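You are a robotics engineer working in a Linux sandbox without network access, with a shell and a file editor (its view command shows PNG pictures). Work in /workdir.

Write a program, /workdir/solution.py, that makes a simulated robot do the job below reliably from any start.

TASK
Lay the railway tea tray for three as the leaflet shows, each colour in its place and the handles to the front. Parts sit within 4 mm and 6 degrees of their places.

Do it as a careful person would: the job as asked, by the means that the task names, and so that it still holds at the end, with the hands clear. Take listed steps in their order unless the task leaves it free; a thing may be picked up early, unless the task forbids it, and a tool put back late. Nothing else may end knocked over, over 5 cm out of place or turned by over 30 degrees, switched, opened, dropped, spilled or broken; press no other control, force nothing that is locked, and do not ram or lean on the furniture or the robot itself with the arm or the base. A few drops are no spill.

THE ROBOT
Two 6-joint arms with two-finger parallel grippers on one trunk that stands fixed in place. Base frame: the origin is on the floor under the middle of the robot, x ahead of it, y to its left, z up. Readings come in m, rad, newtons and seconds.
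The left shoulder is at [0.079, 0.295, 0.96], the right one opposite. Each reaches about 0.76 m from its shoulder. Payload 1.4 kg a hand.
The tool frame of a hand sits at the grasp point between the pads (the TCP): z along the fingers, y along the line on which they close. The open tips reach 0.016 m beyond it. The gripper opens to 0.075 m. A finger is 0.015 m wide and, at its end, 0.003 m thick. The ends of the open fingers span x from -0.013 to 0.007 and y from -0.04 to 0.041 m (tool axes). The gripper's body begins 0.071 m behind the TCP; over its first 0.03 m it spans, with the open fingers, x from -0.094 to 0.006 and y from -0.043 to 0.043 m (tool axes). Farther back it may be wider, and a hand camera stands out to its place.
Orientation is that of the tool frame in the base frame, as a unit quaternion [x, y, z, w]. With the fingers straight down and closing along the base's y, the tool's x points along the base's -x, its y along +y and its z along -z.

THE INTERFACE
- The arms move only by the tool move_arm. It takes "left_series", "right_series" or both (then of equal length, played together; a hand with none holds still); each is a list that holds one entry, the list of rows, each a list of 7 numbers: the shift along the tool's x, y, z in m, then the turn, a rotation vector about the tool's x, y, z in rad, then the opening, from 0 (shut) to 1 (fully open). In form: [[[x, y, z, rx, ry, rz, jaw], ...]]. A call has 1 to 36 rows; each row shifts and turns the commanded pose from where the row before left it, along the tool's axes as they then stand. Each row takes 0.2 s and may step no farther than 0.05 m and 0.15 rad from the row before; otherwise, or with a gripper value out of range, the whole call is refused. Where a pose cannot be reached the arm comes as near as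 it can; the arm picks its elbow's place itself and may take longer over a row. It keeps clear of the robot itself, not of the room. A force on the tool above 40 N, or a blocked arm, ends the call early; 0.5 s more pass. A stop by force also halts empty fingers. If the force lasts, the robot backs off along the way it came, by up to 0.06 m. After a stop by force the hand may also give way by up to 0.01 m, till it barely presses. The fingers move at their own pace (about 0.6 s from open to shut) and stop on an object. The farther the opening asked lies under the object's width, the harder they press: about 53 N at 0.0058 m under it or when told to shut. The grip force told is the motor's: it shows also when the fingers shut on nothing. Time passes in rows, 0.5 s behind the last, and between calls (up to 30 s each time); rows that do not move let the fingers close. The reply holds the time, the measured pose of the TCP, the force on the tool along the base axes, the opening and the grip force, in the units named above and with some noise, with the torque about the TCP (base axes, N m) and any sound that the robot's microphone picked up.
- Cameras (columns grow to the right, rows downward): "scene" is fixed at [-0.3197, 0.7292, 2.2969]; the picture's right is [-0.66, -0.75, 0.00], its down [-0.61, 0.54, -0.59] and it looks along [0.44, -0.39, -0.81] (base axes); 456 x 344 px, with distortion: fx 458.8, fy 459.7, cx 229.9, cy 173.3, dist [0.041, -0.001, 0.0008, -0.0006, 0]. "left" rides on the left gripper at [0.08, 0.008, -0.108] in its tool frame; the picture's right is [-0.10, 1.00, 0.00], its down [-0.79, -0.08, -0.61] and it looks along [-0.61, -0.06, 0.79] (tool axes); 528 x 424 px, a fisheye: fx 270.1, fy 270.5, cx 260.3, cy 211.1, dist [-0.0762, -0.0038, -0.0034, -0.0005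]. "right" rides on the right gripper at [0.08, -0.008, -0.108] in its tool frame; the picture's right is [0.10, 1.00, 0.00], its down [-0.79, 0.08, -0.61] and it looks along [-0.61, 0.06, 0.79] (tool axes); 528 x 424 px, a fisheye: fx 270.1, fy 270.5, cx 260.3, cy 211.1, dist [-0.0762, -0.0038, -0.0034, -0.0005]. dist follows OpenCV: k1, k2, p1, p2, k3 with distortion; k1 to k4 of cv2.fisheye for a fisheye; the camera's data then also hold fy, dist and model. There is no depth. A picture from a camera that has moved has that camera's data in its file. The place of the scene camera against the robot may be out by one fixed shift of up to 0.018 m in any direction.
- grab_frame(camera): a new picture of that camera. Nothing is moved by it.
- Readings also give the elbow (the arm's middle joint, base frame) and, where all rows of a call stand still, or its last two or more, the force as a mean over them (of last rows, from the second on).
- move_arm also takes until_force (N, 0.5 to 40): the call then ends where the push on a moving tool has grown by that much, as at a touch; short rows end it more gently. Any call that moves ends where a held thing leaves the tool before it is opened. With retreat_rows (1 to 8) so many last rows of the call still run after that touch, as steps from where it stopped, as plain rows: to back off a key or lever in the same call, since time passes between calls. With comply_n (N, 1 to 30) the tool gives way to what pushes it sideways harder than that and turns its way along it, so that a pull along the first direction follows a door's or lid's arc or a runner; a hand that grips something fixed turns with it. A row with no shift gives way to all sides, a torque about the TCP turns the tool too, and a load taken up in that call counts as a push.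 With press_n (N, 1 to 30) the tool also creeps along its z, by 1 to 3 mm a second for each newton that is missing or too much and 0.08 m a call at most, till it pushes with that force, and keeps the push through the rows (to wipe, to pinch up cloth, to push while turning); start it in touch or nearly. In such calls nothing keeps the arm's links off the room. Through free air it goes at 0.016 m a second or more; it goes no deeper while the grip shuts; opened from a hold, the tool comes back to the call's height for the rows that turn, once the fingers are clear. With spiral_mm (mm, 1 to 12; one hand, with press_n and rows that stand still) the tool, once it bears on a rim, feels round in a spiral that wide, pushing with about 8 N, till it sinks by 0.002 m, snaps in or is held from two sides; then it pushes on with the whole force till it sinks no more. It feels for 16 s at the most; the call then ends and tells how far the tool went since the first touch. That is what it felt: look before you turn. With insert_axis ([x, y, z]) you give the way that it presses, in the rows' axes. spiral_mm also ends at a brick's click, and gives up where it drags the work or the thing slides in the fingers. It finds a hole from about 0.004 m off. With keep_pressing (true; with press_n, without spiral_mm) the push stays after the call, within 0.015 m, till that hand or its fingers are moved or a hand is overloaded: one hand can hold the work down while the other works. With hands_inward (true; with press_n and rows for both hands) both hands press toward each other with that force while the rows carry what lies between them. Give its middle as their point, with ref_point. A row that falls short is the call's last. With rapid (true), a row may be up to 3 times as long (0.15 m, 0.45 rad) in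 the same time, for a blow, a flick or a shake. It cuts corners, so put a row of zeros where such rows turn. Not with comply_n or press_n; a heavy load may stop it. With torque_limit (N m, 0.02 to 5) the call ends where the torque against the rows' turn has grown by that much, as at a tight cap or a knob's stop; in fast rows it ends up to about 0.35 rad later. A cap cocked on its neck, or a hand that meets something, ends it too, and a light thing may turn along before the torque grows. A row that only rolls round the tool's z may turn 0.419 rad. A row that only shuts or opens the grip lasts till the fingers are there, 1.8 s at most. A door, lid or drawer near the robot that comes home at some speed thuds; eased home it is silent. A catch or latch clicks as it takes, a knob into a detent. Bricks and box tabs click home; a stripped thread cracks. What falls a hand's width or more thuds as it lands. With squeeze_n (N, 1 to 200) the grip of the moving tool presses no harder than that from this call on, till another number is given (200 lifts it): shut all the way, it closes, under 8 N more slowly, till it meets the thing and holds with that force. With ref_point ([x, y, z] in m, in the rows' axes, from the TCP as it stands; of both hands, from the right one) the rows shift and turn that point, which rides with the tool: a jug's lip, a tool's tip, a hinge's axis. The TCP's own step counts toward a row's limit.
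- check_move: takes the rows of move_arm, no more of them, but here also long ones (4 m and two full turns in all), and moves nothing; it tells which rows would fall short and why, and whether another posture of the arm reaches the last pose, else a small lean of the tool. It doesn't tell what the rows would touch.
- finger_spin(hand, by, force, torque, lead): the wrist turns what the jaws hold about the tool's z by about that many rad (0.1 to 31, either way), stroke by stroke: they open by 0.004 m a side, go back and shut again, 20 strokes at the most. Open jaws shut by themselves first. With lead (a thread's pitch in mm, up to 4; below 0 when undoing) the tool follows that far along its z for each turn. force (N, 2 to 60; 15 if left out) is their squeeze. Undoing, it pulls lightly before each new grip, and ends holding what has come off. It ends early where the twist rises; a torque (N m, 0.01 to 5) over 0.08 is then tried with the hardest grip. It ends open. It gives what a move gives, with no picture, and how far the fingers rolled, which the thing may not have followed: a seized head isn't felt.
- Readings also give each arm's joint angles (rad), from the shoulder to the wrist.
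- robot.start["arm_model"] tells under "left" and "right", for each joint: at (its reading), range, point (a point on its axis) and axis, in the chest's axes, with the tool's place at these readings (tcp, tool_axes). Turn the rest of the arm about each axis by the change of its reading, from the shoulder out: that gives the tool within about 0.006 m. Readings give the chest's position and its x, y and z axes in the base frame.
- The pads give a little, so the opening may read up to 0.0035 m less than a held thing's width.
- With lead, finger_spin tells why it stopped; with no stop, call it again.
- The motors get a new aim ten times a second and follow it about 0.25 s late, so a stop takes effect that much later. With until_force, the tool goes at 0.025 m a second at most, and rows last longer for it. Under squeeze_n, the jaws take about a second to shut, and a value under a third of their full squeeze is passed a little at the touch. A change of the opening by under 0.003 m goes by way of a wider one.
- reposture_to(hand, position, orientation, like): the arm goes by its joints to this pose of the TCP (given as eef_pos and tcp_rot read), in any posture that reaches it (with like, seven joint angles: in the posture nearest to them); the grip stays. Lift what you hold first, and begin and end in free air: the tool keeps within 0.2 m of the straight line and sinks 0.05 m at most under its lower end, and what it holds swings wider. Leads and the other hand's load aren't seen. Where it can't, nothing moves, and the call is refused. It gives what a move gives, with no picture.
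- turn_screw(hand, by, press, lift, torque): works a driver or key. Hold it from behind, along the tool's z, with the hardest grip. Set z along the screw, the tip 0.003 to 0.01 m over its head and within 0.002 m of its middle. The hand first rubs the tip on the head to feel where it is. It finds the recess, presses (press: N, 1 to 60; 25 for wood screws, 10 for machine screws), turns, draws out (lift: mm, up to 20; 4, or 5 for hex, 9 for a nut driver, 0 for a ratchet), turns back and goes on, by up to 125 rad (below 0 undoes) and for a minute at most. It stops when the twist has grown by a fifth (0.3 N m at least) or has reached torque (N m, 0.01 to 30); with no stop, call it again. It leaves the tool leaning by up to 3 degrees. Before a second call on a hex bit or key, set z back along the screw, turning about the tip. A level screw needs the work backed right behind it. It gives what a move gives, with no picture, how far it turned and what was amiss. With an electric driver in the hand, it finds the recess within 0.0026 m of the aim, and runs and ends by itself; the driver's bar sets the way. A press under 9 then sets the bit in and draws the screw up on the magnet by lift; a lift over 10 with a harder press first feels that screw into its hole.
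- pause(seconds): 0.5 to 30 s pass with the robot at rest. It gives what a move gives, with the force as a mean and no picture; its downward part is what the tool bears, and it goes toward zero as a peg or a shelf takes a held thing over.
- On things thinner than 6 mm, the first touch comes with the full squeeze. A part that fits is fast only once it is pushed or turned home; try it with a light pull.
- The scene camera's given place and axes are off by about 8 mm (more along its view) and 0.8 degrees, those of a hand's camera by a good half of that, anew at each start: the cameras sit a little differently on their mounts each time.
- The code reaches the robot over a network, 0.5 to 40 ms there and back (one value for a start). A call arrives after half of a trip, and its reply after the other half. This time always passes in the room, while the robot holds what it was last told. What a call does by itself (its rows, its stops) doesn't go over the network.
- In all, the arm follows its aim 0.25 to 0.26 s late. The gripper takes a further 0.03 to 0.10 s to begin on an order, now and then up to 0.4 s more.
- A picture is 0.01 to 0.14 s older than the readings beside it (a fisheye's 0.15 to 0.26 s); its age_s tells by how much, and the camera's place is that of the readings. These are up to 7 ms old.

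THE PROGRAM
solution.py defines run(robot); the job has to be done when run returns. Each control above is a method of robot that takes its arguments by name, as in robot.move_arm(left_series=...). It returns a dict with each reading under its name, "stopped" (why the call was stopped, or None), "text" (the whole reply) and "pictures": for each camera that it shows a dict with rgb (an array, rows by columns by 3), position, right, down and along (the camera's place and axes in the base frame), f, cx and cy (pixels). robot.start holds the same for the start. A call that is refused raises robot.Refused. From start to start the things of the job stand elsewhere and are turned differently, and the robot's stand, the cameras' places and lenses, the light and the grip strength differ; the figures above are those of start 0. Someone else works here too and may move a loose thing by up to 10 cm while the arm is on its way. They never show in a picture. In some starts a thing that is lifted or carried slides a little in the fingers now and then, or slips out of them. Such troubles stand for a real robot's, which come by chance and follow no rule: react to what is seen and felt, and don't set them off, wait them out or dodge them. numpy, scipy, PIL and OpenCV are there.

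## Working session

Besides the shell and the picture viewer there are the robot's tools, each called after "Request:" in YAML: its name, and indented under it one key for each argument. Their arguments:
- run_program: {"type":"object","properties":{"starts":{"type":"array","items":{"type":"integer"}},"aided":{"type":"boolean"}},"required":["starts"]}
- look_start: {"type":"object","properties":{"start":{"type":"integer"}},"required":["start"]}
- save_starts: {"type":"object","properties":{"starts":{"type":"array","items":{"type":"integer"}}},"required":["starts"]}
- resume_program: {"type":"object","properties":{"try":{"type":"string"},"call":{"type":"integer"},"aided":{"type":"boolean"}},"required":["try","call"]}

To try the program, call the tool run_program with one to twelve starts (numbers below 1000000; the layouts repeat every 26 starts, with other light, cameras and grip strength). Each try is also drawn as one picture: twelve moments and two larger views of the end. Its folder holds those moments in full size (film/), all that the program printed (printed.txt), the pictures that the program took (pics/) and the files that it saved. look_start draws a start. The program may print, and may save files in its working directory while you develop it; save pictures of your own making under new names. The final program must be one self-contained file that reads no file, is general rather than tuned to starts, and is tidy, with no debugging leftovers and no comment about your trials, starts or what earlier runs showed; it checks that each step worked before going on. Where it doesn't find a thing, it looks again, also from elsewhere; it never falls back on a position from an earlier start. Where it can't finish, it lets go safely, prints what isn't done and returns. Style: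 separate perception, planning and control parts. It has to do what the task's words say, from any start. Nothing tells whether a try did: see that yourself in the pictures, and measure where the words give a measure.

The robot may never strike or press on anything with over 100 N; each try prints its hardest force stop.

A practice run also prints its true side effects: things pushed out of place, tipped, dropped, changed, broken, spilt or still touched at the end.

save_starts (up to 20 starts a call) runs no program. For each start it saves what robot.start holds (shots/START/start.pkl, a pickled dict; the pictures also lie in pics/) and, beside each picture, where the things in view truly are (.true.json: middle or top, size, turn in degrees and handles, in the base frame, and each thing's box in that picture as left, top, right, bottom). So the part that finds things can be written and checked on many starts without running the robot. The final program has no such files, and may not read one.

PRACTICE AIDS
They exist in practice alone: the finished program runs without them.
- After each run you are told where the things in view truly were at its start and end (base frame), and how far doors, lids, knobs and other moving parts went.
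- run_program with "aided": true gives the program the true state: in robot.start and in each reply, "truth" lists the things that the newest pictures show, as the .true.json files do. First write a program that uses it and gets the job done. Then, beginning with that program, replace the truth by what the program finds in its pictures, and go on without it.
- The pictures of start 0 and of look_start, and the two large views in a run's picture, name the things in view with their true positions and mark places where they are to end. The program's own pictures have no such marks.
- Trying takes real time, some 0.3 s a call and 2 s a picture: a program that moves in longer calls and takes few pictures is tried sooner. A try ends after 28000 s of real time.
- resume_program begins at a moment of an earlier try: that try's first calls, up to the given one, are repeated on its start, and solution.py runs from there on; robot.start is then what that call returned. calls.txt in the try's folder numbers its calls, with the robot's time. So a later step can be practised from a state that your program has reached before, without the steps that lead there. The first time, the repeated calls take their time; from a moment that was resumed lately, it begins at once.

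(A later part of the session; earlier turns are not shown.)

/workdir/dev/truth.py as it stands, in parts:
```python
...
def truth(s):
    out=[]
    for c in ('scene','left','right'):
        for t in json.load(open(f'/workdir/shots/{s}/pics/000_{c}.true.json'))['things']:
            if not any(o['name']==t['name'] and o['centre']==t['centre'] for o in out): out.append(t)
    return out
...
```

```bash
cd /workdir; cat > dev/base0.py <<'E'
import numpy as np, pickle, cv2, os
from scipy.spatial.transform import Rotation as Rot
np.set_printoptions(precision=4,suppress=True,linewidth=170)
DOWN=np.diag([-1.,1,-1])
def Rz(a): return Rot.from_rotvec([0,0,a]).as_matrix()
def Ry(a): return Rot.from_rotvec([0,a,0]).as_matrix()
def Rx(a): return Rot.from_rotvec([a,0,0]).as_matrix()
def tool(yaw,pitch=0): return Rz(np.radians(yaw))@Ry(-np.radians(pitch))@DOWN
LOG=[]
class Arm:
    def __init__(s,robot,h):
        s.r=robot;s.h=h;s.last=robot.start
        s.p,s.R=s.pose();s.jaw=1.0
    def pose(s): return np.array(s.last[s.h+'_eef_pos']),Rot.from_quat(s.last[s.h+'_tcp_rot']).as_matrix()
    def go(s,p,R=None,jaw=None,step=0.04,hold=2,**kw):
        R=s.R if R is None else R; p=np.array(p,float)
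        if jaw is not None: s.jaw=jaw
        w=Rot.from_matrix(s.R.T@R).as_rotvec()
        n=max(1,int(np.ceil(max(np.linalg.norm(p-s.p)/step,np.linalg.norm(w)/0.13))))
        rows=[];Rc=s.R
        for i in range(n):
            rows.append([*map(float,Rc.T@(p-s.p)/n),*map(float,w/n),s.jaw]);Rc=Rc@Rot.from_rotvec(w/n).as_matrix()
        rows+=[[0,0,0,0,0,0,s.jaw]]*hold
        for i in range(0,len(rows),36):
            s.last=s.r.move_arm(**{s.h+'_series':[rows[i:i+36]]},**kw)
        s.p,s.R=p,R
        pm,Rm=s.pose()
        print(s.h,'t',s.last['time_s'],'goal',p,'err mm',(pm-p)*1e3,'deg',np.degrees(Rot.from_matrix(Rm@R.T).as_rotvec()),'F',s.last[s.h+'_wrist_force'],'open',s.last[s.h+'_opening'],s.last['stopped'])
        return s.last
    def snap(s,cam=None,tag=''):
        r=s.r.grab_frame(camera=cam or s.h); r['tag']=tag; LOG.append(r); return r
def dump():
    pickle.dump(LOG,open('log.pkl','wb'))
E
cat dev/base0.py - > solution.py <<'E'
def run(robot):
    print(os.getcwd(), os.path.exists('/workdir/dev'))
    L=Arm(robot,'left');R=Arm(robot,'right')
    r=L.go([0.33,0.35,1.0],tool(0))
    print(r['text']); print(r.keys(), r['pictures'].keys())
    r=L.snap(); print(r['text']); print(r.keys())
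    L.snap('scene')
    L.go([0.50,0.06,1.0],tool(0,45)); L.snap()
    L.go([0.60,0.15,1.0],tool(0,45)); L.snap()
    L.go([0.60,0.03,1.0],tool(0,45)); L.snap()
    L.go([0.60,-0.08,1.0],tool(0,45)); L.snap()
    L.go([0.57,-0.1,0.89],tool(0,45)); L.snap()
    L.go([0.57,0.03,0.89],tool(0,45)); L.snap()
    L.go([0.57,0.14,0.89],tool(0,45)); L.snap()
    L.go([0.5,0.05,0.92],tool(0,15)); L.snap()
    L.go([0.5,0.05,0.85],tool(0,0)); L.snap()
    L.go([0.33,0.35,1.0],tool(0))
    dump()
E
```

```text
(no output)
```

Request:
run_program:
  starts: [1]
  aided: true

```text
start 1: the program ran to its end; ended at 19 s after 22 calls; force stops 0; side effects: none; picture: runs/004_start1/film.png
truly, at the start (base frame, m): silver glass holder middle [0.435, -0.253, 0.768], turned 157.0 degrees; tea glass middle [0.569, 0.261, 0.786], turned 134.0 degrees; green tea infuser middle [0.329, 0.276, 0.773], turned -32.0 degrees; brass glass holder middle [0.424, 0.357, 0.768], turned 12.0 degrees; tea glass middle [0.724, 0.309, 0.786], turned -142.0 degrees; black tea infuser middle [0.56, -0.299, 0.773], turned 37.0 degrees; copper glass holder middle [0.407, -0.422, 0.768], turned 88.0 degrees; tea glass middle [0.548, -0.182, 0.786], turned -61.0 degrees; red tea infuser middle [0.313, 0.168, 0.773], turned 144.0 degrees; sugar pot middle [0.315, -0.149, 0.766], turned 179.0 degrees; sugar pot lid middle [0.694, 0.442, 0.756], turned -153.0 degrees; well tray middle [0.47, 0.05, 0.753], turned -90.0 degrees
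truly, at the end (base frame, m): silver glass holder middle [0.435, -0.253, 0.768], turned 157.0 degrees; tea glass middle [0.569, 0.261, 0.786], turned 134.0 degrees; green tea infuser middle [0.329, 0.276, 0.773], turned -32.0 degrees; brass glass holder middle [0.424, 0.357, 0.768], turned 12.0 degrees; tea glass middle [0.724, 0.309, 0.786], turned -142.0 degrees; black tea infuser middle [0.56, -0.299, 0.773], turned 37.0 degrees; copper glass holder middle [0.407, -0.422, 0.768], turned 88.0 degrees; tea glass middle [0.548, -0.182, 0.786], turned -61.0 degrees; red tea infuser middle [0.313, 0.168, 0.773], turned 144.0 degrees; sugar pot middle [0.315, -0.149, 0.766], turned 179.0 degrees; sugar pot lid middle [0.694, 0.442, 0.756], turned -153.0 degrees
pening: 0.0751
left_gripper_force: 0.0
left_joint angles: [-0.155, 0.162, 0.0, 1.555, 1.415, 1.576, -0.148]
left_elbow: [0.1194, 0.3098, 1.2186]
right_eef_pos: [0.2864, -0.429, 0.9581]
right_tcp_rot: [0.001, 1.0, -0.006, -0.006]
right_wrist_force: [-0.5, -0.4, 0.7]
right_mean force: [0.04, 0.18, -0.05]
right_wrist_torque: [-0.01, -0.03, -0.02]
right_opening: 0.0752
right_gripper_force: 0.0
right_joint angles: [-0.436, 0.113, 0.0, 1.794, 1.239, 1.587, -0.435]
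right_elbow: [0.1026, -0.3204, 1.221]
left joints allow a turn about the tool's z of: [1.92, -2.269]
chest position: [0.0002, 0.0001, 0.9599]
chest axes: [[1.0, 0.0, 0.0], [0.0, 1.0, 0.0], [0.0, 0.0, 1.0]]
dict_keys(['stopped', 'text', 'time_s', 'left_eef_pos', 'left_tcp_rot', 'left_wrist_force', 'left_mean force', 'left_wrist_torque', 'left_opening', 'left_gripper_force', 'left_joint angles', 'left_elbow', 'right_eef_pos', 'right_tcp_rot', 'right_wrist_force', 'right_mean force', 'right_wrist_torque', 'right_opening', 'right_gripper_force', 'right_joint angles', 'right_elbow', "left joints allow a turn about the tool's z of", 'chest position', 'chest axes', 'truth', 'pictures']) dict_keys([])
taken
dict_keys(['stopped', 'text', 'taken', 'truth', 'pictures', 'tag'])
left t 4.5 goal [0.5  0.06 1.  ] err mm [-4.8  1.1 -0.3] deg [ 0.1134  0.9503 -0.5732] F [-3.7, 2.0, -1.4] open 0.0751 None
left t 6.2 goal [0.6  0.15 1.  ] err mm [-0.3  0.2  5. ] deg [-0.2812 -0.6451  0.3795] F [-4.3, 0.4, -1.9] open 0.0751 None
left t 7.3 goal [0.6  0.03 1.  ] err mm [-0.9  4.2 -3.5] deg [-0.1422  0.0776 -0.5551] F [-2.0, 1.8, -0.1] open 0.0751 None
left t 8.1 goal [ 0.6  -0.08  1.  ] err mm [ -1.1 113.3  -2.5] deg [-0.186  -0.0282 -0.4491] F [0.7, -0.2, -1.1] open 0.0751 None
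left t 9.6 goal [ 0.57 -0.1   0.89] err mm [ -3.6 110.2 -11.4] deg [ 0.6865  1.2057 -0.4597] F [5.3, -3.2, 0.0] open 0.0751 None
left t 11.3 goal [0.57 0.03 0.89] err mm [ -2.2 112.7  -7.3] deg [0.1861 0.6948 0.4493] F [2.2, -1.1, 0.0] open 0.0751 None
left t 12.9 goal [0.57 0.14 0.89] err mm [ -0.4 112.1  -8.2] deg [0.0363 0.801  0.5115] F [2.1, -1.4, -0.8] open 0.0751 None
left t 14.8 goal [0.5  0.05 0.92] err mm [  0.6 114.5   1.7] deg [ 0.1285 -0.6284 -0.0986] F [-4.9, 1.6, -1.9] open 0.0751 None
left t 16.3 goal [0.5  0.05 0.85] err mm [ -1.4 109.2   5. ] deg [ 0.2292 -0.9167 -0.1146] F [-7.3, 1.5, -1.2] open 0.0751 None
left t 19.2 goal [0.33 0.35 1.  ] err mm [ -0.8 114.8  -7. ] deg [0.2292 1.1459 0.2292] F [0.5, 0.0, -1.1] open 0.0751 None
```

```bash
cd /workdir/runs/004_start1; ls . pics film; cat calls.txt | cut -c1-400; head -30 printed.txt
```

```text
.:
calls.txt
film
film.png
log.pkl
pics
printed.txt
solution.py

film:
00_0s.png
01_0s.png
02_2s.png
03_2s.png
04_7s.png
05_7s.png
06_13s.png
07_13s.png
08_19s.png
09_19s.png
10_19s.png
11_19s.png

pics:
000_left.json
000_left.png
000_right.json
000_right.png
000_scene.json
000_scene.png
002_left.json
002_left.png
003_scene.json
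003_scene.png
005_left.json
005_left.png
007_left.json
007_left.png
010_left.json
010_left.png
012_left.json
012_left.png
014_left.json
014_left.png
016_left.json
016_left.png
019_left.json
019_left.png
021_left.json
021_left.png
023_left.json
023_left.png
1 1.7 s move_arm
2 1.7 s grab_frame
3 1.8 s grab_frame
4 4.5 s move_arm
5 4.5 s grab_frame
6 6.2 s move_arm
7 6.2 s grab_frame
8 7.3 s move_arm
9 7.3 s grab_frame
10 8.1 s move_arm
11 8.1 s grab_frame
12 9.6 s move_arm
13 9.6 s grab_frame
14 11.3 s move_arm
15 11.3 s grab_frame
16 12.9 s move_arm
17 12.9 s grab_frame
18 14.8 s move_arm
19 14.8 s grab_frame
20 16.3 s move_arm
21 16.3 s grab_frame
22 19.2 s move_arm
/workdir/runs/004_start1 True
left t 1.7 goal [0.33 0.35 1.  ] err mm [-1.6 -0.6  3.4] deg [ 0.3438 -0.4584  0.3438] F [-1.7, -0.8, -1.6] open 0.0751 None
time_s: 1.7
left_eef_pos: [0.3284, 0.3494, 1.0034]
left_tcp_rot: [-0.003, 1.0, 0.003, 0.004]
left_wrist_force: [-1.7, -0.8, -1.6]
left_mean force: [-2.24, -0.14, -1.24]
left_wrist_torque: [0.02, -0.08, 0.02]
left_opening: 0.0751
left_gripper_force: 0.0
left_joint angles: [-0.155, 0.162, 0.0, 1.555, 1.415, 1.576, -0.148]
left_elbow: [0.1194, 0.3098, 1.2186]
right_eef_pos: [0.2864, -0.429, 0.9581]
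right_tcp_rot: [0.001, 1.0, -0.006, -0.006]
right_wrist_force: [-0.5, -0.4, 0.7]
right_mean force: [0.04, 0.18, -0.05]
right_wrist_torque: [-0.01, -0.03, -0.02]
right_opening: 0.0752
right_gripper_force: 0.0
right_joint angles: [-0.436, 0.113, 0.0, 1.794, 1.239, 1.587, -0.435]
right_elbow: [0.1026, -0.3204, 1.221]
left joints allow a turn about the tool's z of: [1.92, -2.269]
chest position: [0.0002, 0.0001, 0.9599]
chest axes: [[1.0, 0.0, 0.0], [0.0, 1.0, 0.0], [0.0, 0.0, 1.0]]
dict_keys(['stopped', 'text', 'time_s', 'left_eef_pos', 'left_tcp_rot', 'left_wrist_force', 'left_mean force', 'left_wrist_torque', 'left_opening', 'left_gripper_force', 'left_joint angles', 'left_elbow', 'right_eef_pos', 'right_tcp_rot', 'right_wrist_force', 'right_mean force', 'right_wrist_torque', 'right_opening', 'right_gripper_force', 'right_joint angles', 'right_elbow', "left joints allow a turn about the tool's z of", 'chest position', 'chest axes', 'truth', 'pictures']) dict_keys([])
taken
dict_keys(['stopped', 'text', 'taken', 'truth', 'pictures', 'tag'])
left t 4.5 goal [0.5  0.06 1.  ] err mm [-4.8  1.1 -0.3] deg [ 0.1134  0.9503 -0.5732] F [-3.7, 2.0, -1.4] open 0.0751 None
left t 6.2 goal [0.6  0.15 1.  ] err mm [-0.3  0.2  5. ] deg [-0.2812 -0.6451  0.3795] F [-4.3, 0.4, -1.9] open 0.0751 None
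left t 7.3 goal [0.6  0.03 1.  ] err mm [-0.9  4.2 -3.5] deg [-0.1422  0.0776 -0.5551] F [-2.0, 1.8, -0.1] open 0.0751 None
```

View /workdir/runs/004_start1/film.png

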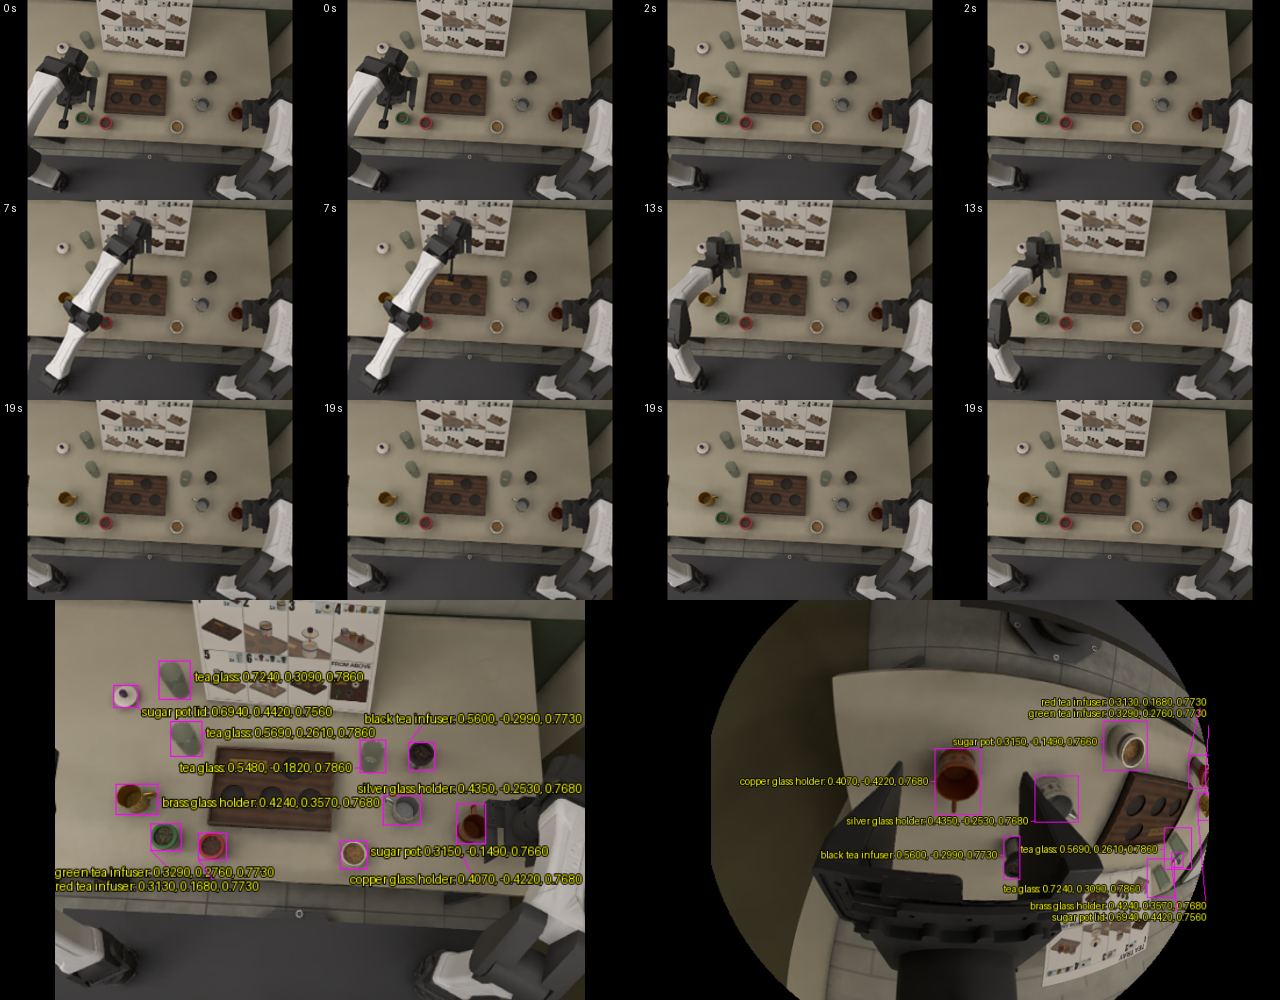

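```bash
cd /workdir; cat > dev/show.py <<'E'
import sys,cv2,numpy as np
# usage: show.py out cols scale files...   (hand pictures are turned upright)
out,cols,sc=sys.argv[1],int(sys.argv[2]),float(sys.argv[3])
ims=[]
for f in sys.argv[4:]:
    im=cv2.imread(f)
    if im.shape[0]==424: im=im[::-1,::-1].copy()
    im=cv2.resize(im,(int(528*sc),int(424*sc)),interpolation=cv2.INTER_CUBIC if sc>1 else cv2.INTER_AREA)
    cv2.putText(im,f.split('/')[-1][:-4],(3,14),0,0.5,(0,255,255),1)
    ims.append(im)
while len(ims)%cols: ims.append(ims[0]*0)
cv2.imwrite(out,np.vstack([np.hstack(ims[i:i+cols]) for i in range(0,len(ims),cols)]))
E
P=runs/004_start1/pics; python3 dev/show.py view/a.png 2 1.5 $P/005_left.png $P/010_left.png $P/014_left.png $P/016_left.png
```

```text
(no output)
```

View /workdir/view/a.png

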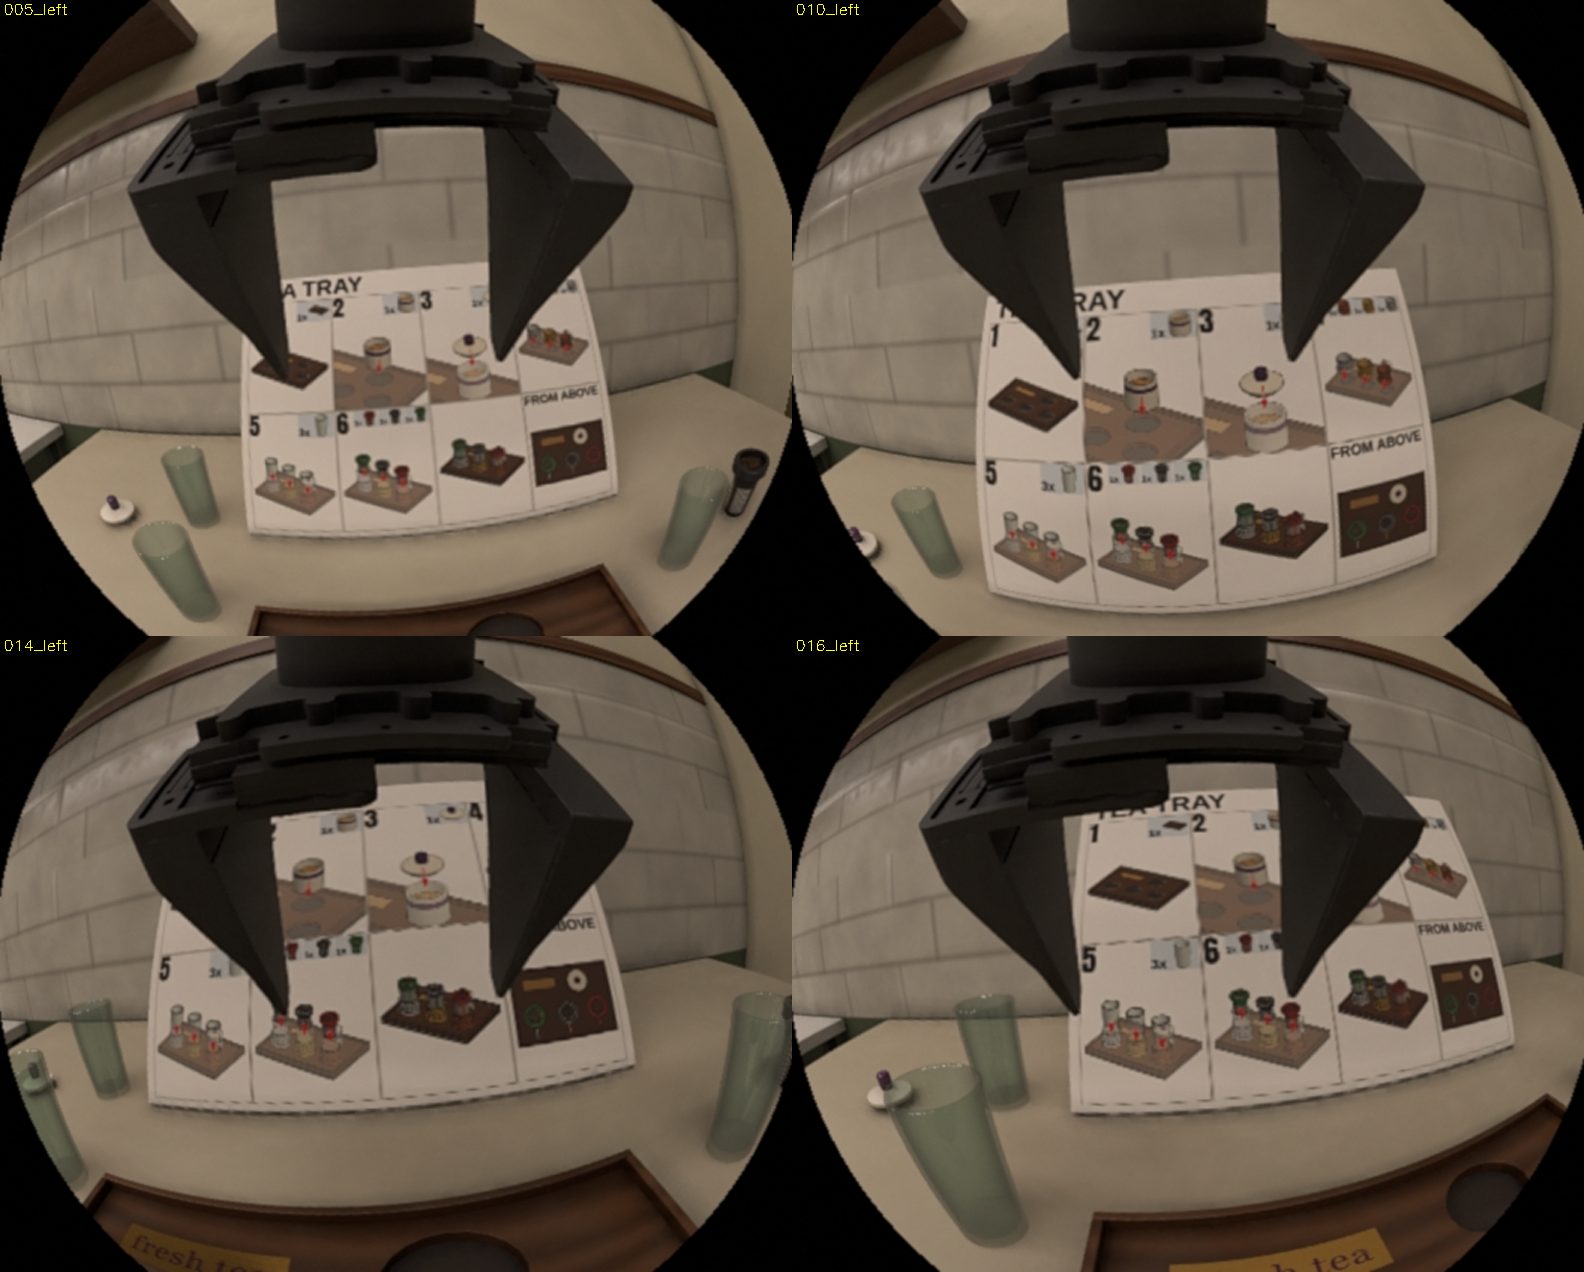

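```bash
cd /workdir; python3 -c "
import pickle
L=pickle.load(open('runs/004_start1/log.pkl','rb'))
r=L[3]
print(r['truth'])
print({k:v for k,v in r['pictures']['left'].items() if k!='rgb'})
"
cat > dev/leaf.py <<'E'
import pickle,cv2,numpy as np
ims=[]
for s in range(26):
    d=pickle.load(open(f'shots/{s}/start.pkl','rb'))
    p=d['pictures']['scene']
    import sys; sys.path.insert(0,'dev')
    from truth import truth
    T=[t for t in truth(s) if t['name']=='well tray']
    c=np.array(T[0]['centre']) if T else np.array([0.5,-0.08,0])
    u,v=np.meshgrid(np.linspace(0.3,-0.33,300),np.linspace(0.33,-0.03,170))
    P=np.stack([c[0]+0.16+v*0.45,c[1]+u,0.74+v*0.89],-1)-p['position']
    X=P@np.array([p['right'],p['down'],p['along']]).T
    x=X[...,:2]/X[...,2:]; r2=(x**2).sum(-1,keepdims=True); x=x*(1+p['dist'][0]*r2)
    im=cv2.remap(p['rgb'][:,:,::-1].copy(),(x[...,0]*p['f']+p['cx']).astype('f4'),(x[...,1]*p['fy']+p['cy']).astype('f4'),cv2.INTER_CUBIC)
    h=cv2.cvtColor(im,cv2.COLOR_BGR2HSV).astype(float); h[...,1]*=1.6; h[...,2]=255*(h[...,2]/h[...,2].max())**0.6
    im=cv2.cvtColor(np.clip(h,0,255).astype('u1'),cv2.COLOR_HSV2BGR)
    cv2.putText(im,str(s),(5,20),0,0.7,(0,0,255),2); ims.append(im)
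ims+=[ims[0]*0]*4
cv2.imwrite('view/a.png',np.vstack([np.hstack(ims[i:i+5]) for i in range(0,30,5)]))
E
python3 dev/leaf.py
```

```text
[{'name': 'silver glass holder', 'centre': [0.435, -0.253, 0.768], 'size': [0.059, 0.088, 0.056], 'yaw': 157.0, 'tilt': 0, 'foot_top_z': [0.74, 0.796]}, {'name': 'tea glass', 'centre': [0.569, 0.261, 0.786], 'size': [0.056, 0.056, 0.092], 'yaw': 134.0, 'tilt': 0, 'foot_top_z': [0.74, 0.832]}, {'name': 'green tea infuser', 'centre': [0.329, 0.276, 0.773], 'size': [0.058, 0.058, 0.067], 'yaw': -32.0, 'tilt': 0, 'foot_top_z': [0.74, 0.807]}, {'name': 'brass glass holder', 'centre': [0.424, 0.357, 0.768], 'size': [0.059, 0.088, 0.056], 'yaw': 12.0, 'tilt': 0, 'foot_top_z': [0.74, 0.796]}, {'name': 'tea glass', 'centre': [0.724, 0.309, 0.786], 'size': [0.056, 0.056, 0.092], 'yaw': -142.0, 'tilt': 0, 'foot_top_z': [0.74, 0.832]}, {'name': 'black tea infuser', 'centre': [0.56, -0.299, 0.773], 'size': [0.058, 0.058, 0.067], 'yaw': 37.0, 'tilt': 0, 'foot_top_z': [0.74, 0.807]}, {'name': 'copper glass holder', 'centre': [0.407, -0.422, 0.768], 'size': [0.059, 0.088, 0.056], 'yaw': 88.0, 'tilt': 0, 'foot_top_z': [0.74, 0.796]}, {'name': 'tea glass', 'centre': [0.548, -0.182, 0.786], 'size': [0.056, 0.056, 0.092], 'yaw': -61.0, 'tilt': 0, 'foot_top_z': [0.74, 0.832]}, {'name': 'red tea infuser', 'centre': [0.313, 0.168, 0.773], 'size': [0.058, 0.058, 0.067], 'yaw': 144.0, 'tilt': 0, 'foot_top_z': [0.74, 0.807]}, {'name': 'sugar pot', 'centre': [0.315, -0.149, 0.766], 'size': [0.056, 0.056, 0.052], 'yaw': 179.0, 'tilt': 0, 'foot_top_z': [0.74, 0.792]}, {'name': 'sugar pot lid', 'centre': [0.694, 0.442, 0.756], 'size': [0.059, 0.059, 0.033], 'yaw': -153.0, 'tilt': 0, 'foot_top_z': [0.74, 0.773]}, {'name': 'leaflet', 'centre': [0.788, 0.027, 0.873], 'size':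 [0.42, 0.193, 0.265], 'yaw': -92.0, 'tilt': 0, 'foot_top_z': [0.74, 1.005]}, {'name': 'well tray', 'centre': [0.47, 0.05, 0.753], 'size': [0.29, 0.196, 0.026], 'yaw': -90.0, 'tilt': 0, 'foot_top_z': [0.74, 0.766]}]
{'position': array([0.4671, 0.1563, 1.0234]), 'right': array([0.0591, 0.9962, 0.0646]), 'down': array([ 0.1132, -0.071 ,  0.991 ]), 'along': array([ 0.9918, -0.0513, -0.1169]), 'f': 270.1, 'cx': 260.3, 'cy': 211.1, 'fy': 270.5, 'dist': array([-0.0762, -0.0038, -0.0034, -0.0005]), 'model': 'fisheye', 'age_s': 0.227}
```

View /workdir/view/a.png

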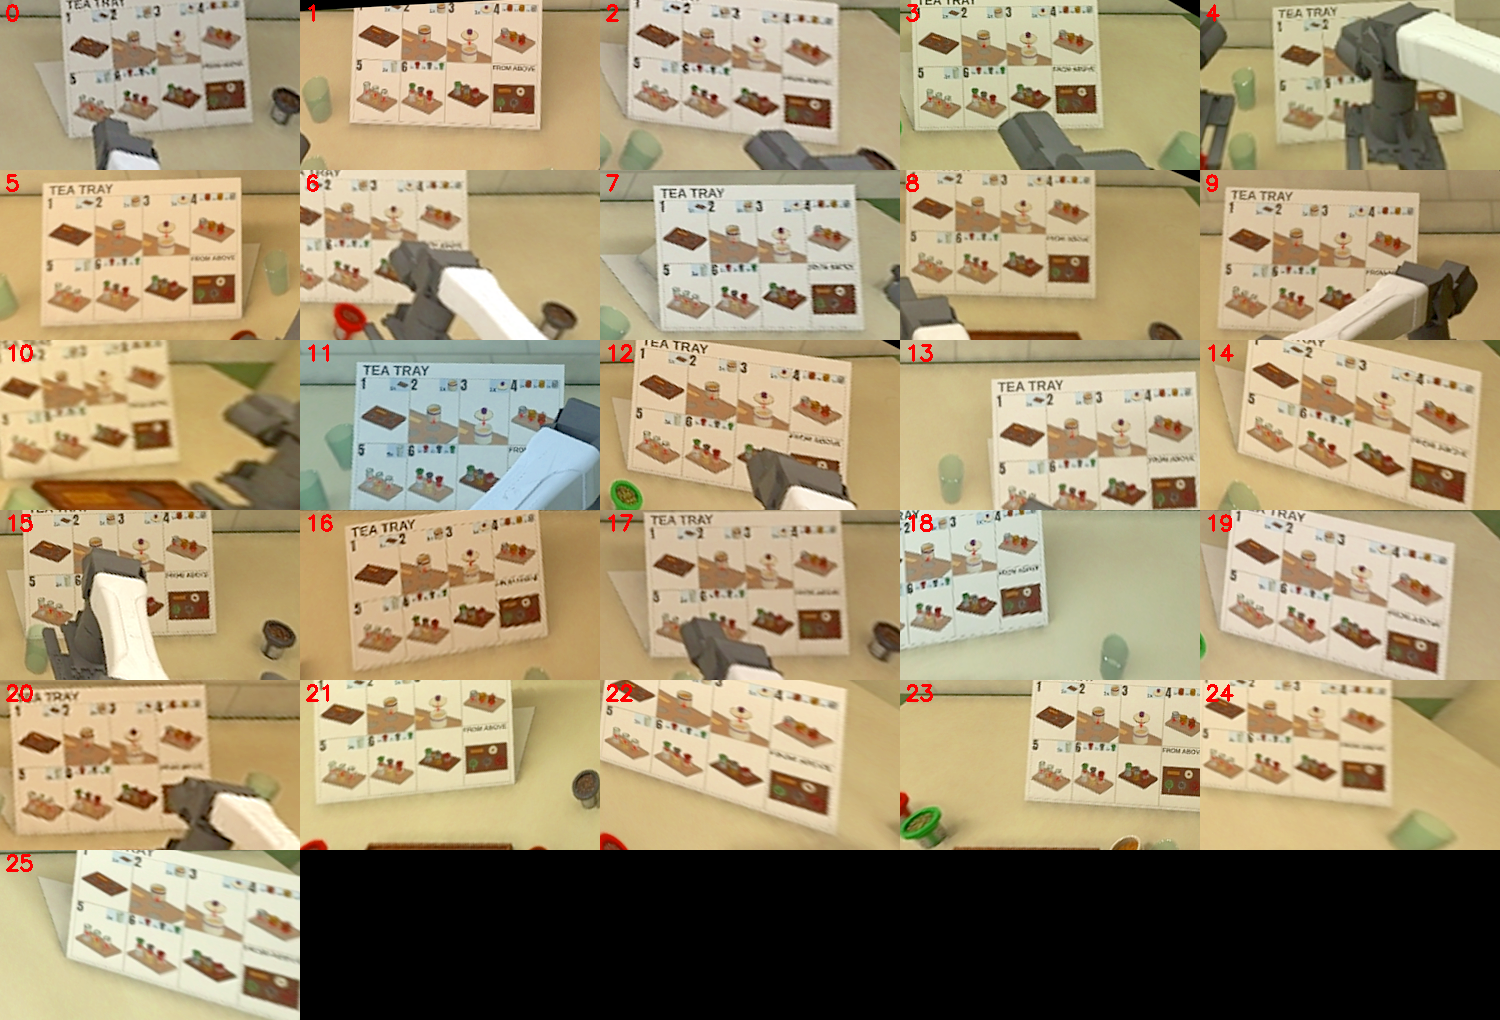

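```bash
cd /workdir; cat >> dev/base0.py <<'E'
R0=np.array([[0,0,1.],[0,1,0],[-1,0,0]])
LO=np.array([-2.58,-1.535,0.035,-1.535,-1.535,-2.059]);HI=np.array([2.58,2.059,3.054,1.535,1.535,2.059])
FORE=np.hypot(.245,.06);FA=np.arctan2(.06,.245)
def canon(h,j):
    s=-1 if h=='left' else 1
    return np.array([s*j[0],j[1],j[3],j[4],-s*(j[5]-np.pi/2),s*j[6]])
def base(h): return np.array([.06,.3 if h=='left' else -.3,.96])
def fk(h,q,full=False):
    R=Rz(q[0]);P=[base(h)];A=[R[:,2]];p=P[0]+R@[.02,0,0];P.append(p);A+=[R[:,1]]*3
    R=R@Ry(q[1]);p=p+R@[0,0,.264];P.append(p)
    R=R@Ry(q[2]-np.pi/2);p=p+R@[.245,0,.06];P.append(p)
    R=R@Ry(q[3]);p=p+R@[.074,0,0];P+=[p,p];A.append(R[:,2])
    R=R@Rz(q[4]);A.append(R[:,0]);R=R@Rx(q[5]);p=p+R@[.1663,0,-.044]
    return (p,R@R0,np.array(P),np.array(A)) if full else (p,R@R0)
def ik(h,p,R):
    W=np.array(p)-.1663*R[:,2]-.044*R[:,0]-base(h)
    q0=np.arctan2(W[1],W[0])
    phi,a5,a6=Rot.from_matrix(Rz(-q0)@R@R0.T).as_euler('YZX')
    r=np.hypot(W[0],W[1])-.02-.074*np.cos(phi);z=W[2]+.074*np.sin(phi)
    c=(r*r+z*z-.264**2-FORE**2)/(2*.264*FORE)
    if abs(c)>.995: return None
    e=np.arccos(c);q1=np.arctan2(r,z)-np.arctan2(FORE*np.sin(e),.264+FORE*c)
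    q2=e+FA
    q=np.array([q0,q1,q2,phi-q1-q2+np.pi/2,a5,a6])
    return q if (q>LO+.02).all() and (q<HI-.02).all() else None
E
cat dev/base0.py - > solution.py <<'E'
def ok(A,p,R):
    w=Rot.from_matrix(A.R.T@R).as_rotvec()
    return all(ik(A.h,A.p+(np.array(p)-A.p)*t,A.R@Rot.from_rotvec(w*t).as_matrix()) is not None for t in np.linspace(0,1,20))
def run(robot):
    L=Arm(robot,'left');R=Arm(robot,'right')
    T=robot.start['truth']
    tray=np.array([t for t in T if t['name']=='well tray'][0]['centre'])
    rng=np.random.default_rng(1)
    for A,s in((L,1),(R,-1)):
        A.go([0.30,0.5*s,0.98],tool(0))
    for A,s in((L,1),(R,-1)):
        n=0
        az=np.degrees(np.arctan2(tray[1]-.3*s,tray[0]-.06))
        while n<36:
            yaw=az+rng.uniform(-75,75);pitch=rng.uniform(-5,35)
            Rt=Rz(np.radians(az))@Ry(-np.radians(pitch))@Rx(rng.normal()*.12)@Rz(np.radians(yaw-az))@DOWN
            d=Rt@[-.4,0,.92]
            p=tray+rng.normal(size=3)*[.025,.025,0]-d*rng.uniform(.22,.42)-Rt@[.08,0,-.108]
            if p[2]<.885 or p[0]>tray[0]+.08 or not ok(A,p,Rt): continue
            r=A.go(p,Rt,hold=3)
            if np.linalg.norm(A.pose()[0]-p)>.03:
                print(r['text']);A.p,A.R=A.pose()
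            g=A.snap();g['move']=r;n+=1
        A.go([0.30,0.5*s,0.98],tool(0))
    dump()
E
cat dev/base0.py - > /tmp/t.py <<'E'
d=pickle.load(open('shots/0/start.pkl','rb'))
for h in('left','right'):
    q=canon(h,d[h+'_joint angles']);p,R=fk(h,q);print(p,d[h+'_eef_pos'],q,ik(h,p,R))
print(ik('left',[0.6,-0.08,1.0],tool(0,45)),ik('left',[0.6,0.03,1.0],tool(0,45)),ik('left',[0.6,-0.01,1.0],tool(0,45)))
E
python3 /tmp/t.py
```

```text
[0.3314 0.2158 0.9598] [0.3313, 0.2158, 0.9594] [-0.262   0.206   1.677   1.255   0.0022 -0.262 ] [-0.262   0.206   1.677   1.255   0.0022 -0.262 ]
[ 0.2773 -0.4465  0.9586] [0.2773, -0.4464, 0.9585] [-0.508   0.106   1.799   1.234  -0.0072 -0.501 ] [-0.508   0.106   1.799   1.234  -0.0072 -0.501 ]
None None None
```

Request:
run_program:
  starts: [1,7,15]
  aided: true

```text
start 1: the program ran to its end; ended at 211 s after 148 calls; force stops 0; side effects: none; picture: runs/005_start1/film.png
truly, at the start (base frame, m): silver glass holder middle [0.435, -0.253, 0.768], turned 157.0 degrees; tea glass middle [0.569, 0.261, 0.786], turned 134.0 degrees; green tea infuser middle [0.329, 0.276, 0.773], turned -32.0 degrees; brass glass holder middle [0.424, 0.357, 0.768], turned 12.0 degrees; tea glass middle [0.724, 0.309, 0.786], turned -142.0 degrees; black tea infuser middle [0.56, -0.299, 0.773], turned 37.0 degrees; copper glass holder middle [0.407, -0.422, 0.768], turned 88.0 degrees; tea glass middle [0.548, -0.182, 0.786], turned -61.0 degrees; red tea infuser middle [0.313, 0.168, 0.773], turned 144.0 degrees; sugar pot middle [0.315, -0.149, 0.766], turned 179.0 degrees; sugar pot lid middle [0.694, 0.442, 0.756], turned -153.0 degrees; well tray middle [0.47, 0.05, 0.753], turned -90.0 degrees
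truly, at the end (base frame, m): silver glass holder middle [0.435, -0.253, 0.768], turned 157.0 degrees; tea glass middle [0.569, 0.261, 0.786], turned 134.0 degrees; green tea infuser middle [0.329, 0.276, 0.773], turned -32.0 degrees; brass glass holder middle [0.424, 0.357, 0.768], turned 12.0 degrees; tea glass middle [0.724, 0.309, 0.786], turned -142.0 degrees; black tea infuser middle [0.56, -0.299, 0.773], turned 37.0 degrees; copper glass holder middle [0.407, -0.422, 0.768], turned 88.0 degrees; tea glass middle [0.548, -0.182, 0.786], turned -61.0 degrees; red tea infuser middle [0.313, 0.168, 0.773], turned 144.0 degrees; sugar pot middle [0.315, -0.149, 0.766], turned 179.0 degrees; sugar pot lid middle [0.694, 0.442, 0.756], turned -153.0 degrees
465 4.8481] deg [ 0.2832 -1.1545 -0.5322] F [-1.2, 0.3, 0.5] open 0.0752 None
right t 167.5 goal [ 0.3471 -0.0253  0.9635] err mm [-1.2022 -1.1641  1.3212] deg [ 0.5983  0.2618 -0.5609] F [-1.7, -2.3, -1.7] open 0.0752 None
right t 169.2 goal [ 0.4156 -0.0552  0.9956] err mm [-3.5904  1.0363  1.152 ] deg [ 0.3907 -0.2303 -0.1913] F [-2.8, -2.1, -2.6] open 0.0752 None
right t 171.1 goal [ 0.5079 -0.078   0.9553] err mm [ 0.0687 -2.502   5.233 ] deg [-0.4771 -0.7544 -0.6782] F [-4.0, -1.4, -1.5] open 0.0752 None
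right t 174.7 goal [0.3612 0.0074 0.9483] err mm [ 0.8572  0.9822 -3.8081] deg [-0.0082  0.3417  0.0746] F [2.3, 2.2, 1.1] open 0.0752 None
right t 176.8 goal [ 0.327  -0.0331  0.9089] err mm [-1.8564  1.9691 -1.7948] deg [-0.1655  0.5406  0.7354] F [2.3, 1.6, 0.5] open 0.0752 None
right t 179.1 goal [ 0.3925 -0.025   0.9918] err mm [-1.1107 -0.3563  1.7166] deg [-0.2614 -0.4089 -0.2087] F [-3.1, -2.1, -1.3] open 0.0752 None
right t 181.9 goal [0.3547 0.0415 0.9093] err mm [ 0.636  -0.0826 -4.3795] deg [-0.3594  0.5987  0.406 ] F [2.3, 1.9, 0.6] open 0.0752 None
right t 186.4 goal [ 0.5062 -0.0982  0.9546] err mm [-1.8217  1.0096  2.4911] deg [-0.0681 -0.4534  0.174 ] F [-4.3, -0.7, -1.5] open 0.0752 None
right t 188.5 goal [ 0.3798 -0.0818  0.9412] err mm [-0.4214 -0.1775 -4.9383] deg [-0.2467  0.4817  0.375 ] F [2.4, 1.4, 0.3] open 0.0752 None
right t 190.7 goal [ 0.3984 -0.0171  0.9601] err mm [-0.117  -1.4804  1.6792] deg [ 0.3774 -0.0952 -0.4646] F [-3.4, -2.8, -2.7] open 0.0752 None
right t 194.4 goal [0.3055 0.0164 1.0067] err mm [ 2.4457 -3.3125 -4.9043] deg [-1.0851  0.0456  0.1015] F [2.8, 1.5, 2.0] open 0.0752 None
right t 197.1 goal [ 0.3847 -0.0526  0.9511] err mm [-0.355   0.4281 -3.7135] deg [-0.7058  0.1907 -0.2091] F [1.5, 2.0, 1.1] open 0.0752 None
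right t 200.1 goal [ 0.4035 -0.0835  0.9203] err mm [-0.0982  0.6629 -3.8051] deg [-0.1438  0.3253 -0.3488] F [1.7, 2.4, 0.4] open 0.0752 None
right t 203.8 goal [0.3711 0.0301 0.8993] err mm [ 0.0388 -2.1726  0.4007] deg [ 0.2939 -0.2422  0.378 ] F [-1.4, -2.8, 0.3] open 0.0752 None
right t 205.5 goal [ 0.2926 -0.0496  0.921 ] err mm [-0.5639 -0.1774 -4.2381] deg [-0.7028 -0.474   0.3484] F [1.2, 1.8, 0.3] open 0.0752 None
right t 207.5 goal [ 0.3049 -0.06    0.8897] err mm [0.5192 0.5435 2.5572] deg [ 0.568  -0.0569 -0.2332] F [-0.7, -1.1, 0.7] open 0.0752 None
right t 210.8 goal [ 0.3  -0.5   0.98] err mm [1.1 0.5 0.3] deg [-0.2292 -0.573  -0.2292] F [-2.3, 2.1, -0.9] open 0.0752 None

start 7: the program ran to its end; ended at 211 s after 148 calls; force stops 0; side effects: none; picture: runs/005_start7/film.png
truly, at the start (base frame, m): silver glass holder middle [0.354, -0.161, 0.768], turned -9.0 degrees; tea glass middle [0.366, 0.034, 0.786], turned 64.0 degrees; green tea infuser middle [0.567, 0.472, 0.773], turned -45.0 degrees; brass glass holder middle [0.399, 0.301, 0.768], turned -97.0 degrees; tea glass middle [0.642, 0.339, 0.786], turned -33.0 degrees; black tea infuser middle [0.752, -0.397, 0.773], turned -166.0 degrees; copper glass holder middle [0.332, -0.279, 0.768], turned -169.0 degrees; tea glass middle [0.478, -0.241, 0.786], turned 61.0 degrees; red tea infuser middle [0.433, 0.451, 0.773], turned 145.0 degrees; sugar pot middle [0.426, -0.336, 0.766], turned -56.0 degrees; sugar pot lid middle [0.42, 0.195, 0.756], turned -6.0 degrees; well tray middle [0.52, 0.0, 0.753], turned -90.0 degrees
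truly, at the end (base frame, m): silver glass holder middle [0.354, -0.161, 0.768], turned -9.0 degrees; tea glass middle [0.366, 0.034, 0.786], turned 64.0 degrees; green tea infuser middle [0.567, 0.472, 0.773], turned -45.0 degrees; brass glass holder middle [0.399, 0.301, 0.768], turned -97.0 degrees; tea glass middle [0.642, 0.339, 0.786], turned -33.0 degrees; black tea infuser middle [0.752, -0.397, 0.773], turned -166.0 degrees; copper glass holder middle [0.332, -0.279, 0.768], turned -169.0 degrees; tea glass middle [0.478, -0.241, 0.786], turned 61.0 degrees; red tea infuser middle [0.433, 0.451, 0.773], turned 145.0 degrees; sugar pot middle [0.426, -0.336, 0.766], turned -56.0 degrees; sugar pot lid middle [0.42, 0.195, 0.756], turned -6.0 degrees
eg [-0.6679  1.2069  0.2434] F [2.6, 2.5, 0.6] open 0.0753 None
right t 170.1 goal [ 0.5395 -0.1461  0.9546] err mm [-0.1947  2.0745  2.4911] deg [ 0.0559 -0.5018 -0.0868] F [-4.4, -1.1, -2.1] open 0.0753 None
right t 172.2 goal [ 0.4166 -0.12    0.9412] err mm [ 0.7916 -4.3057 -7.7383] deg [-0.4787  0.7653  0.1345] F [2.6, 1.0, 0.2] open 0.0753 None
right t 174.4 goal [ 0.4393 -0.0625  0.9601] err mm [-1.3067 -1.9183  2.0792] deg [ 0.7905 -0.3444 -0.7084] F [-3.3, -2.3, -1.2] open 0.0753 None
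right t 178.1 goal [ 0.3536 -0.0193  1.0067] err mm [ 1.3927 -1.0398 -7.1043] deg [-0.9723  0.5692 -0.0888] F [3.4, 2.1, 0.7] open 0.0753 None
right t 180.8 goal [ 0.4173 -0.0904  0.9511] err mm [-0.7462  2.5293 -5.0135] deg [-0.8395  0.7363 -0.3687] F [2.3, 0.4, 0.7] open 0.0753 None
right t 183.8 goal [ 0.4361 -0.1237  0.9203] err mm [-0.6296  0.6687 -5.8051] deg [-0.0088  1.0266 -0.3166] F [0.0, 0.4, 0.1] open 0.0753 None
right t 187.5 goal [ 0.4159 -0.0042  0.8993] err mm [ 1.6664 -1.7067  1.5007] deg [ 0.0067 -0.2478  0.1168] F [-2.2, -2.9, 0.0] open 0.0753 None
right t 189.2 goal [ 0.3319 -0.0784  0.921 ] err mm [-0.0499  1.6876 -3.9381] deg [-1.2111  0.4188  0.2109] F [2.2, 2.4, 1.2] open 0.0753 None
right t 191.2 goal [ 0.3442 -0.0949  0.8897] err mm [-0.3936  1.3528  2.4572] deg [ 0.681   0.1931 -0.6251] F [0.3, -0.5, 0.9] open 0.0753 None
right t 194.1 goal [ 0.4825 -0.0329  0.9136] err mm [ 0.0997 -0.1642  2.5094] deg [-0.005  -1.0663  0.7749] F [-3.1, -1.3, -0.6] open 0.0753 None
right t 195.8 goal [0.4408 0.0334 0.9325] err mm [ 1.1607 -0.7578  0.9347] deg [-0.1486 -0.694  -0.0486] F [-3.7, -1.5, -0.9] open 0.0753 None
right t 197.3 goal [ 0.4406 -0.0014  0.8896] err mm [-1.755  -0.4047 -8.625 ] deg [-0.5879  1.0578  0.8916] F [1.5, 1.7, -0.4] open 0.0753 None
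right t 199.4 goal [ 0.3136 -0.0962  0.9763] err mm [ 3.4643  1.0317 -1.0245] deg [-0.3748 -0.2871 -0.2278] F [2.1, 1.0, 0.2] open 0.0753 None
right t 203.4 goal [ 0.4252 -0.0508  0.987 ] err mm [ 0.121  -0.6538  2.7286] deg [ 0.6625 -0.1604 -0.7101] F [-3.1, -2.8, -1.6] open 0.0753 None
right t 205.3 goal [ 0.3702 -0.0885  0.9282] err mm [-0.2599  0.4159 -5.12  ] deg [-0.4275  0.6638  0.2824] F [2.8, 1.7, 0.1] open 0.0753 None
right t 207.4 goal [ 0.4045 -0.1134  0.9164] err mm [-2.0577 -1.6933  0.7268] deg [-0.5482 -0.6479  0.5563] F [-2.1, 0.3, -0.5] open 0.0753 None
right t 210.6 goal [ 0.3  -0.5   0.98] err mm [-0.1  2.8 -1. ] deg [-0.3438 -0.8021 -0.3438] F [-1.8, 1.3, -1.4] open 0.0753 None

start 15: the program ran to its end; ended at 217 s after 148 calls; force stops 0; side effects: none; picture: runs/005_start15/film.png
truly, at the start (base frame, m): silver glass holder middle [0.486, -0.236, 0.768], turned -2.0 degrees; tea glass middle [0.64, 0.322, 0.786], turned 107.0 degrees; green tea infuser middle [0.348, 0.345, 0.773], turned -97.0 degrees; brass glass holder middle [0.323, 0.241, 0.768], turned -163.0 degrees; tea glass middle [0.574, 0.218, 0.786], turned -88.0 degrees; black tea infuser middle [0.595, -0.29, 0.773], turned 160.0 degrees; copper glass holder middle [0.497, -0.384, 0.768], turned -83.0 degrees; tea glass middle [0.278, -0.296, 0.786], turned -59.0 degrees; red tea infuser middle [0.453, 0.244, 0.773], turned 58.0 degrees; sugar pot middle [0.316, -0.481, 0.766], turned -143.0 degrees; sugar pot lid middle [0.452, 0.438, 0.756], turned 101.0 degrees; well tray middle [0.42, 0.0, 0.753], turned -90.0 degrees
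truly, at the end (base frame, m): silver glass holder middle [0.486, -0.236, 0.768], turned -2.0 degrees; tea glass middle [0.64, 0.322, 0.786], turned 107.0 degrees; green tea infuser middle [0.348, 0.345, 0.773], turned -97.0 degrees; brass glass holder middle [0.323, 0.241, 0.768], turned -163.0 degrees; tea glass middle [0.574, 0.218, 0.786], turned -88.0 degrees; black tea infuser middle [0.595, -0.29, 0.773], turned 160.0 degrees; copper glass holder middle [0.497, -0.384, 0.768], turned -83.0 degrees; tea glass middle [0.278, -0.296, 0.786], turned -59.0 degrees; red tea infuser middle [0.453, 0.244, 0.773], turned 58.0 degrees; sugar pot middle [0.316, -0.481, 0.766], turned -143.0 degrees; sugar pot lid middle [0.452, 0.438, 0.756], turned 101.0 degrees
0.4188 -0.1948  0.3056] F [-1.8, -0.3, -0.8] open 0.0751 None
right t 172.7 goal [ 0.3449 -0.1385  0.9287] err mm [ 0.2753 -1.1357 -0.0303] deg [-0.4888  0.1433  0.0351] F [1.5, 0.9, 0.5] open 0.0751 None
right t 176.7 goal [ 0.2605 -0.0584  0.9514] err mm [-1.6418 -2.1793 -2.8089] deg [-0.0427 -0.1266  0.4753] F [-0.3, -1.8, -1.5] open 0.0751 None
right t 178.3 goal [ 0.2878 -0.1142  0.9222] err mm [ 1.62   -1.0974  2.7481] deg [-0.0267 -1.006  -0.2359] F [-0.1, -1.0, 0.6] open 0.0751 None
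right t 181.1 goal [ 0.2961 -0.0745  0.9635] err mm [-2.0667 -1.4892 -0.4788] deg [ 0.4659 -0.0809 -0.4287] F [-0.7, -2.0, -1.2] open 0.0751 None
right t 183.3 goal [ 0.4023 -0.0373  0.8853] err mm [-4.2764 -0.4817  2.4463] deg [ 0.4801 -0.3517  0.8873] F [-2.5, -2.4, -0.7] open 0.0751 None
right t 186.1 goal [0.3391 0.027  0.8992] err mm [-1.7666 -2.6204  2.9729] deg [ 0.3559 -0.0832  0.1484] F [-2.3, -3.3, 0.4] open 0.0751 None
right t 190.2 goal [ 0.3645 -0.1045  0.9956] err mm [ 1.6832  2.3985 -2.148 ] deg [-0.1393 -0.3772 -0.2974] F [2.2, 2.5, 1.4] open 0.0751 None
right t 192.2 goal [ 0.4563 -0.128   0.9553] err mm [-2.03   -0.9244  0.933 ] deg [-0.2397 -0.4252 -0.4331] F [-3.2, -0.5, -1.3] open 0.0751 None
right t 195.8 goal [ 0.311  -0.0415  0.9483] err mm [ 1.6647  1.8728 -2.7081] deg [ 0.3228 -0.198   0.4391] F [1.4, 1.0, 1.0] open 0.0751 None
right t 198.0 goal [ 0.2765 -0.0812  0.9089] err mm [0.4019 0.5938 0.2052] deg [-0.1771  0.1458  0.8778] F [2.4, 1.4, -0.1] open 0.0751 None
right t 200.3 goal [ 0.3415 -0.0738  0.9918] err mm [-2.3332 -1.4383 -0.6834] deg [-0.2682 -0.7204 -0.0336] F [-2.8, -1.1, -2.0] open 0.0751 None
right t 202.5 goal [0.2854 0.0567 0.9397] err mm [-3.2028  0.2504  2.4097] deg [ 0.9097 -0.1952  0.7752] F [-1.5, -0.8, -1.1] open 0.0751 None
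right t 204.7 goal [ 0.3046 -0.0068  0.9093] err mm [-0.4015 -0.3502 -1.0795] deg [-0.9723 -0.2889  0.6791] F [-0.1, 2.7, 0.3] open 0.0751 None
right t 209.3 goal [ 0.4547 -0.1481  0.9546] err mm [-2.1684  0.8029  1.9911] deg [ 0.226  -0.5805  0.1958] F [-2.8, -0.2, -1.4] open 0.0751 None
right t 211.3 goal [ 0.4314 -0.0797  0.9128] err mm [-1.114  -0.1986  3.7616] deg [ 0.5603 -0.3132  0.3877] F [-3.1, -2.8, 0.0] open 0.0751 None
right t 214.1 goal [ 0.3285 -0.1308  0.9412] err mm [ 1.2603  0.3035 -0.9383] deg [-0.338  -0.1146  0.7116] F [0.9, 0.7, 0.4] open 0.0751 None
right t 217.0 goal [ 0.3  -0.5   0.98] err mm [ 1.2  1.5 -0.1] deg [ 0.3438 -1.0313  0.5729] F [-0.4, 0.7, -0.7] open 0.0751 None
```

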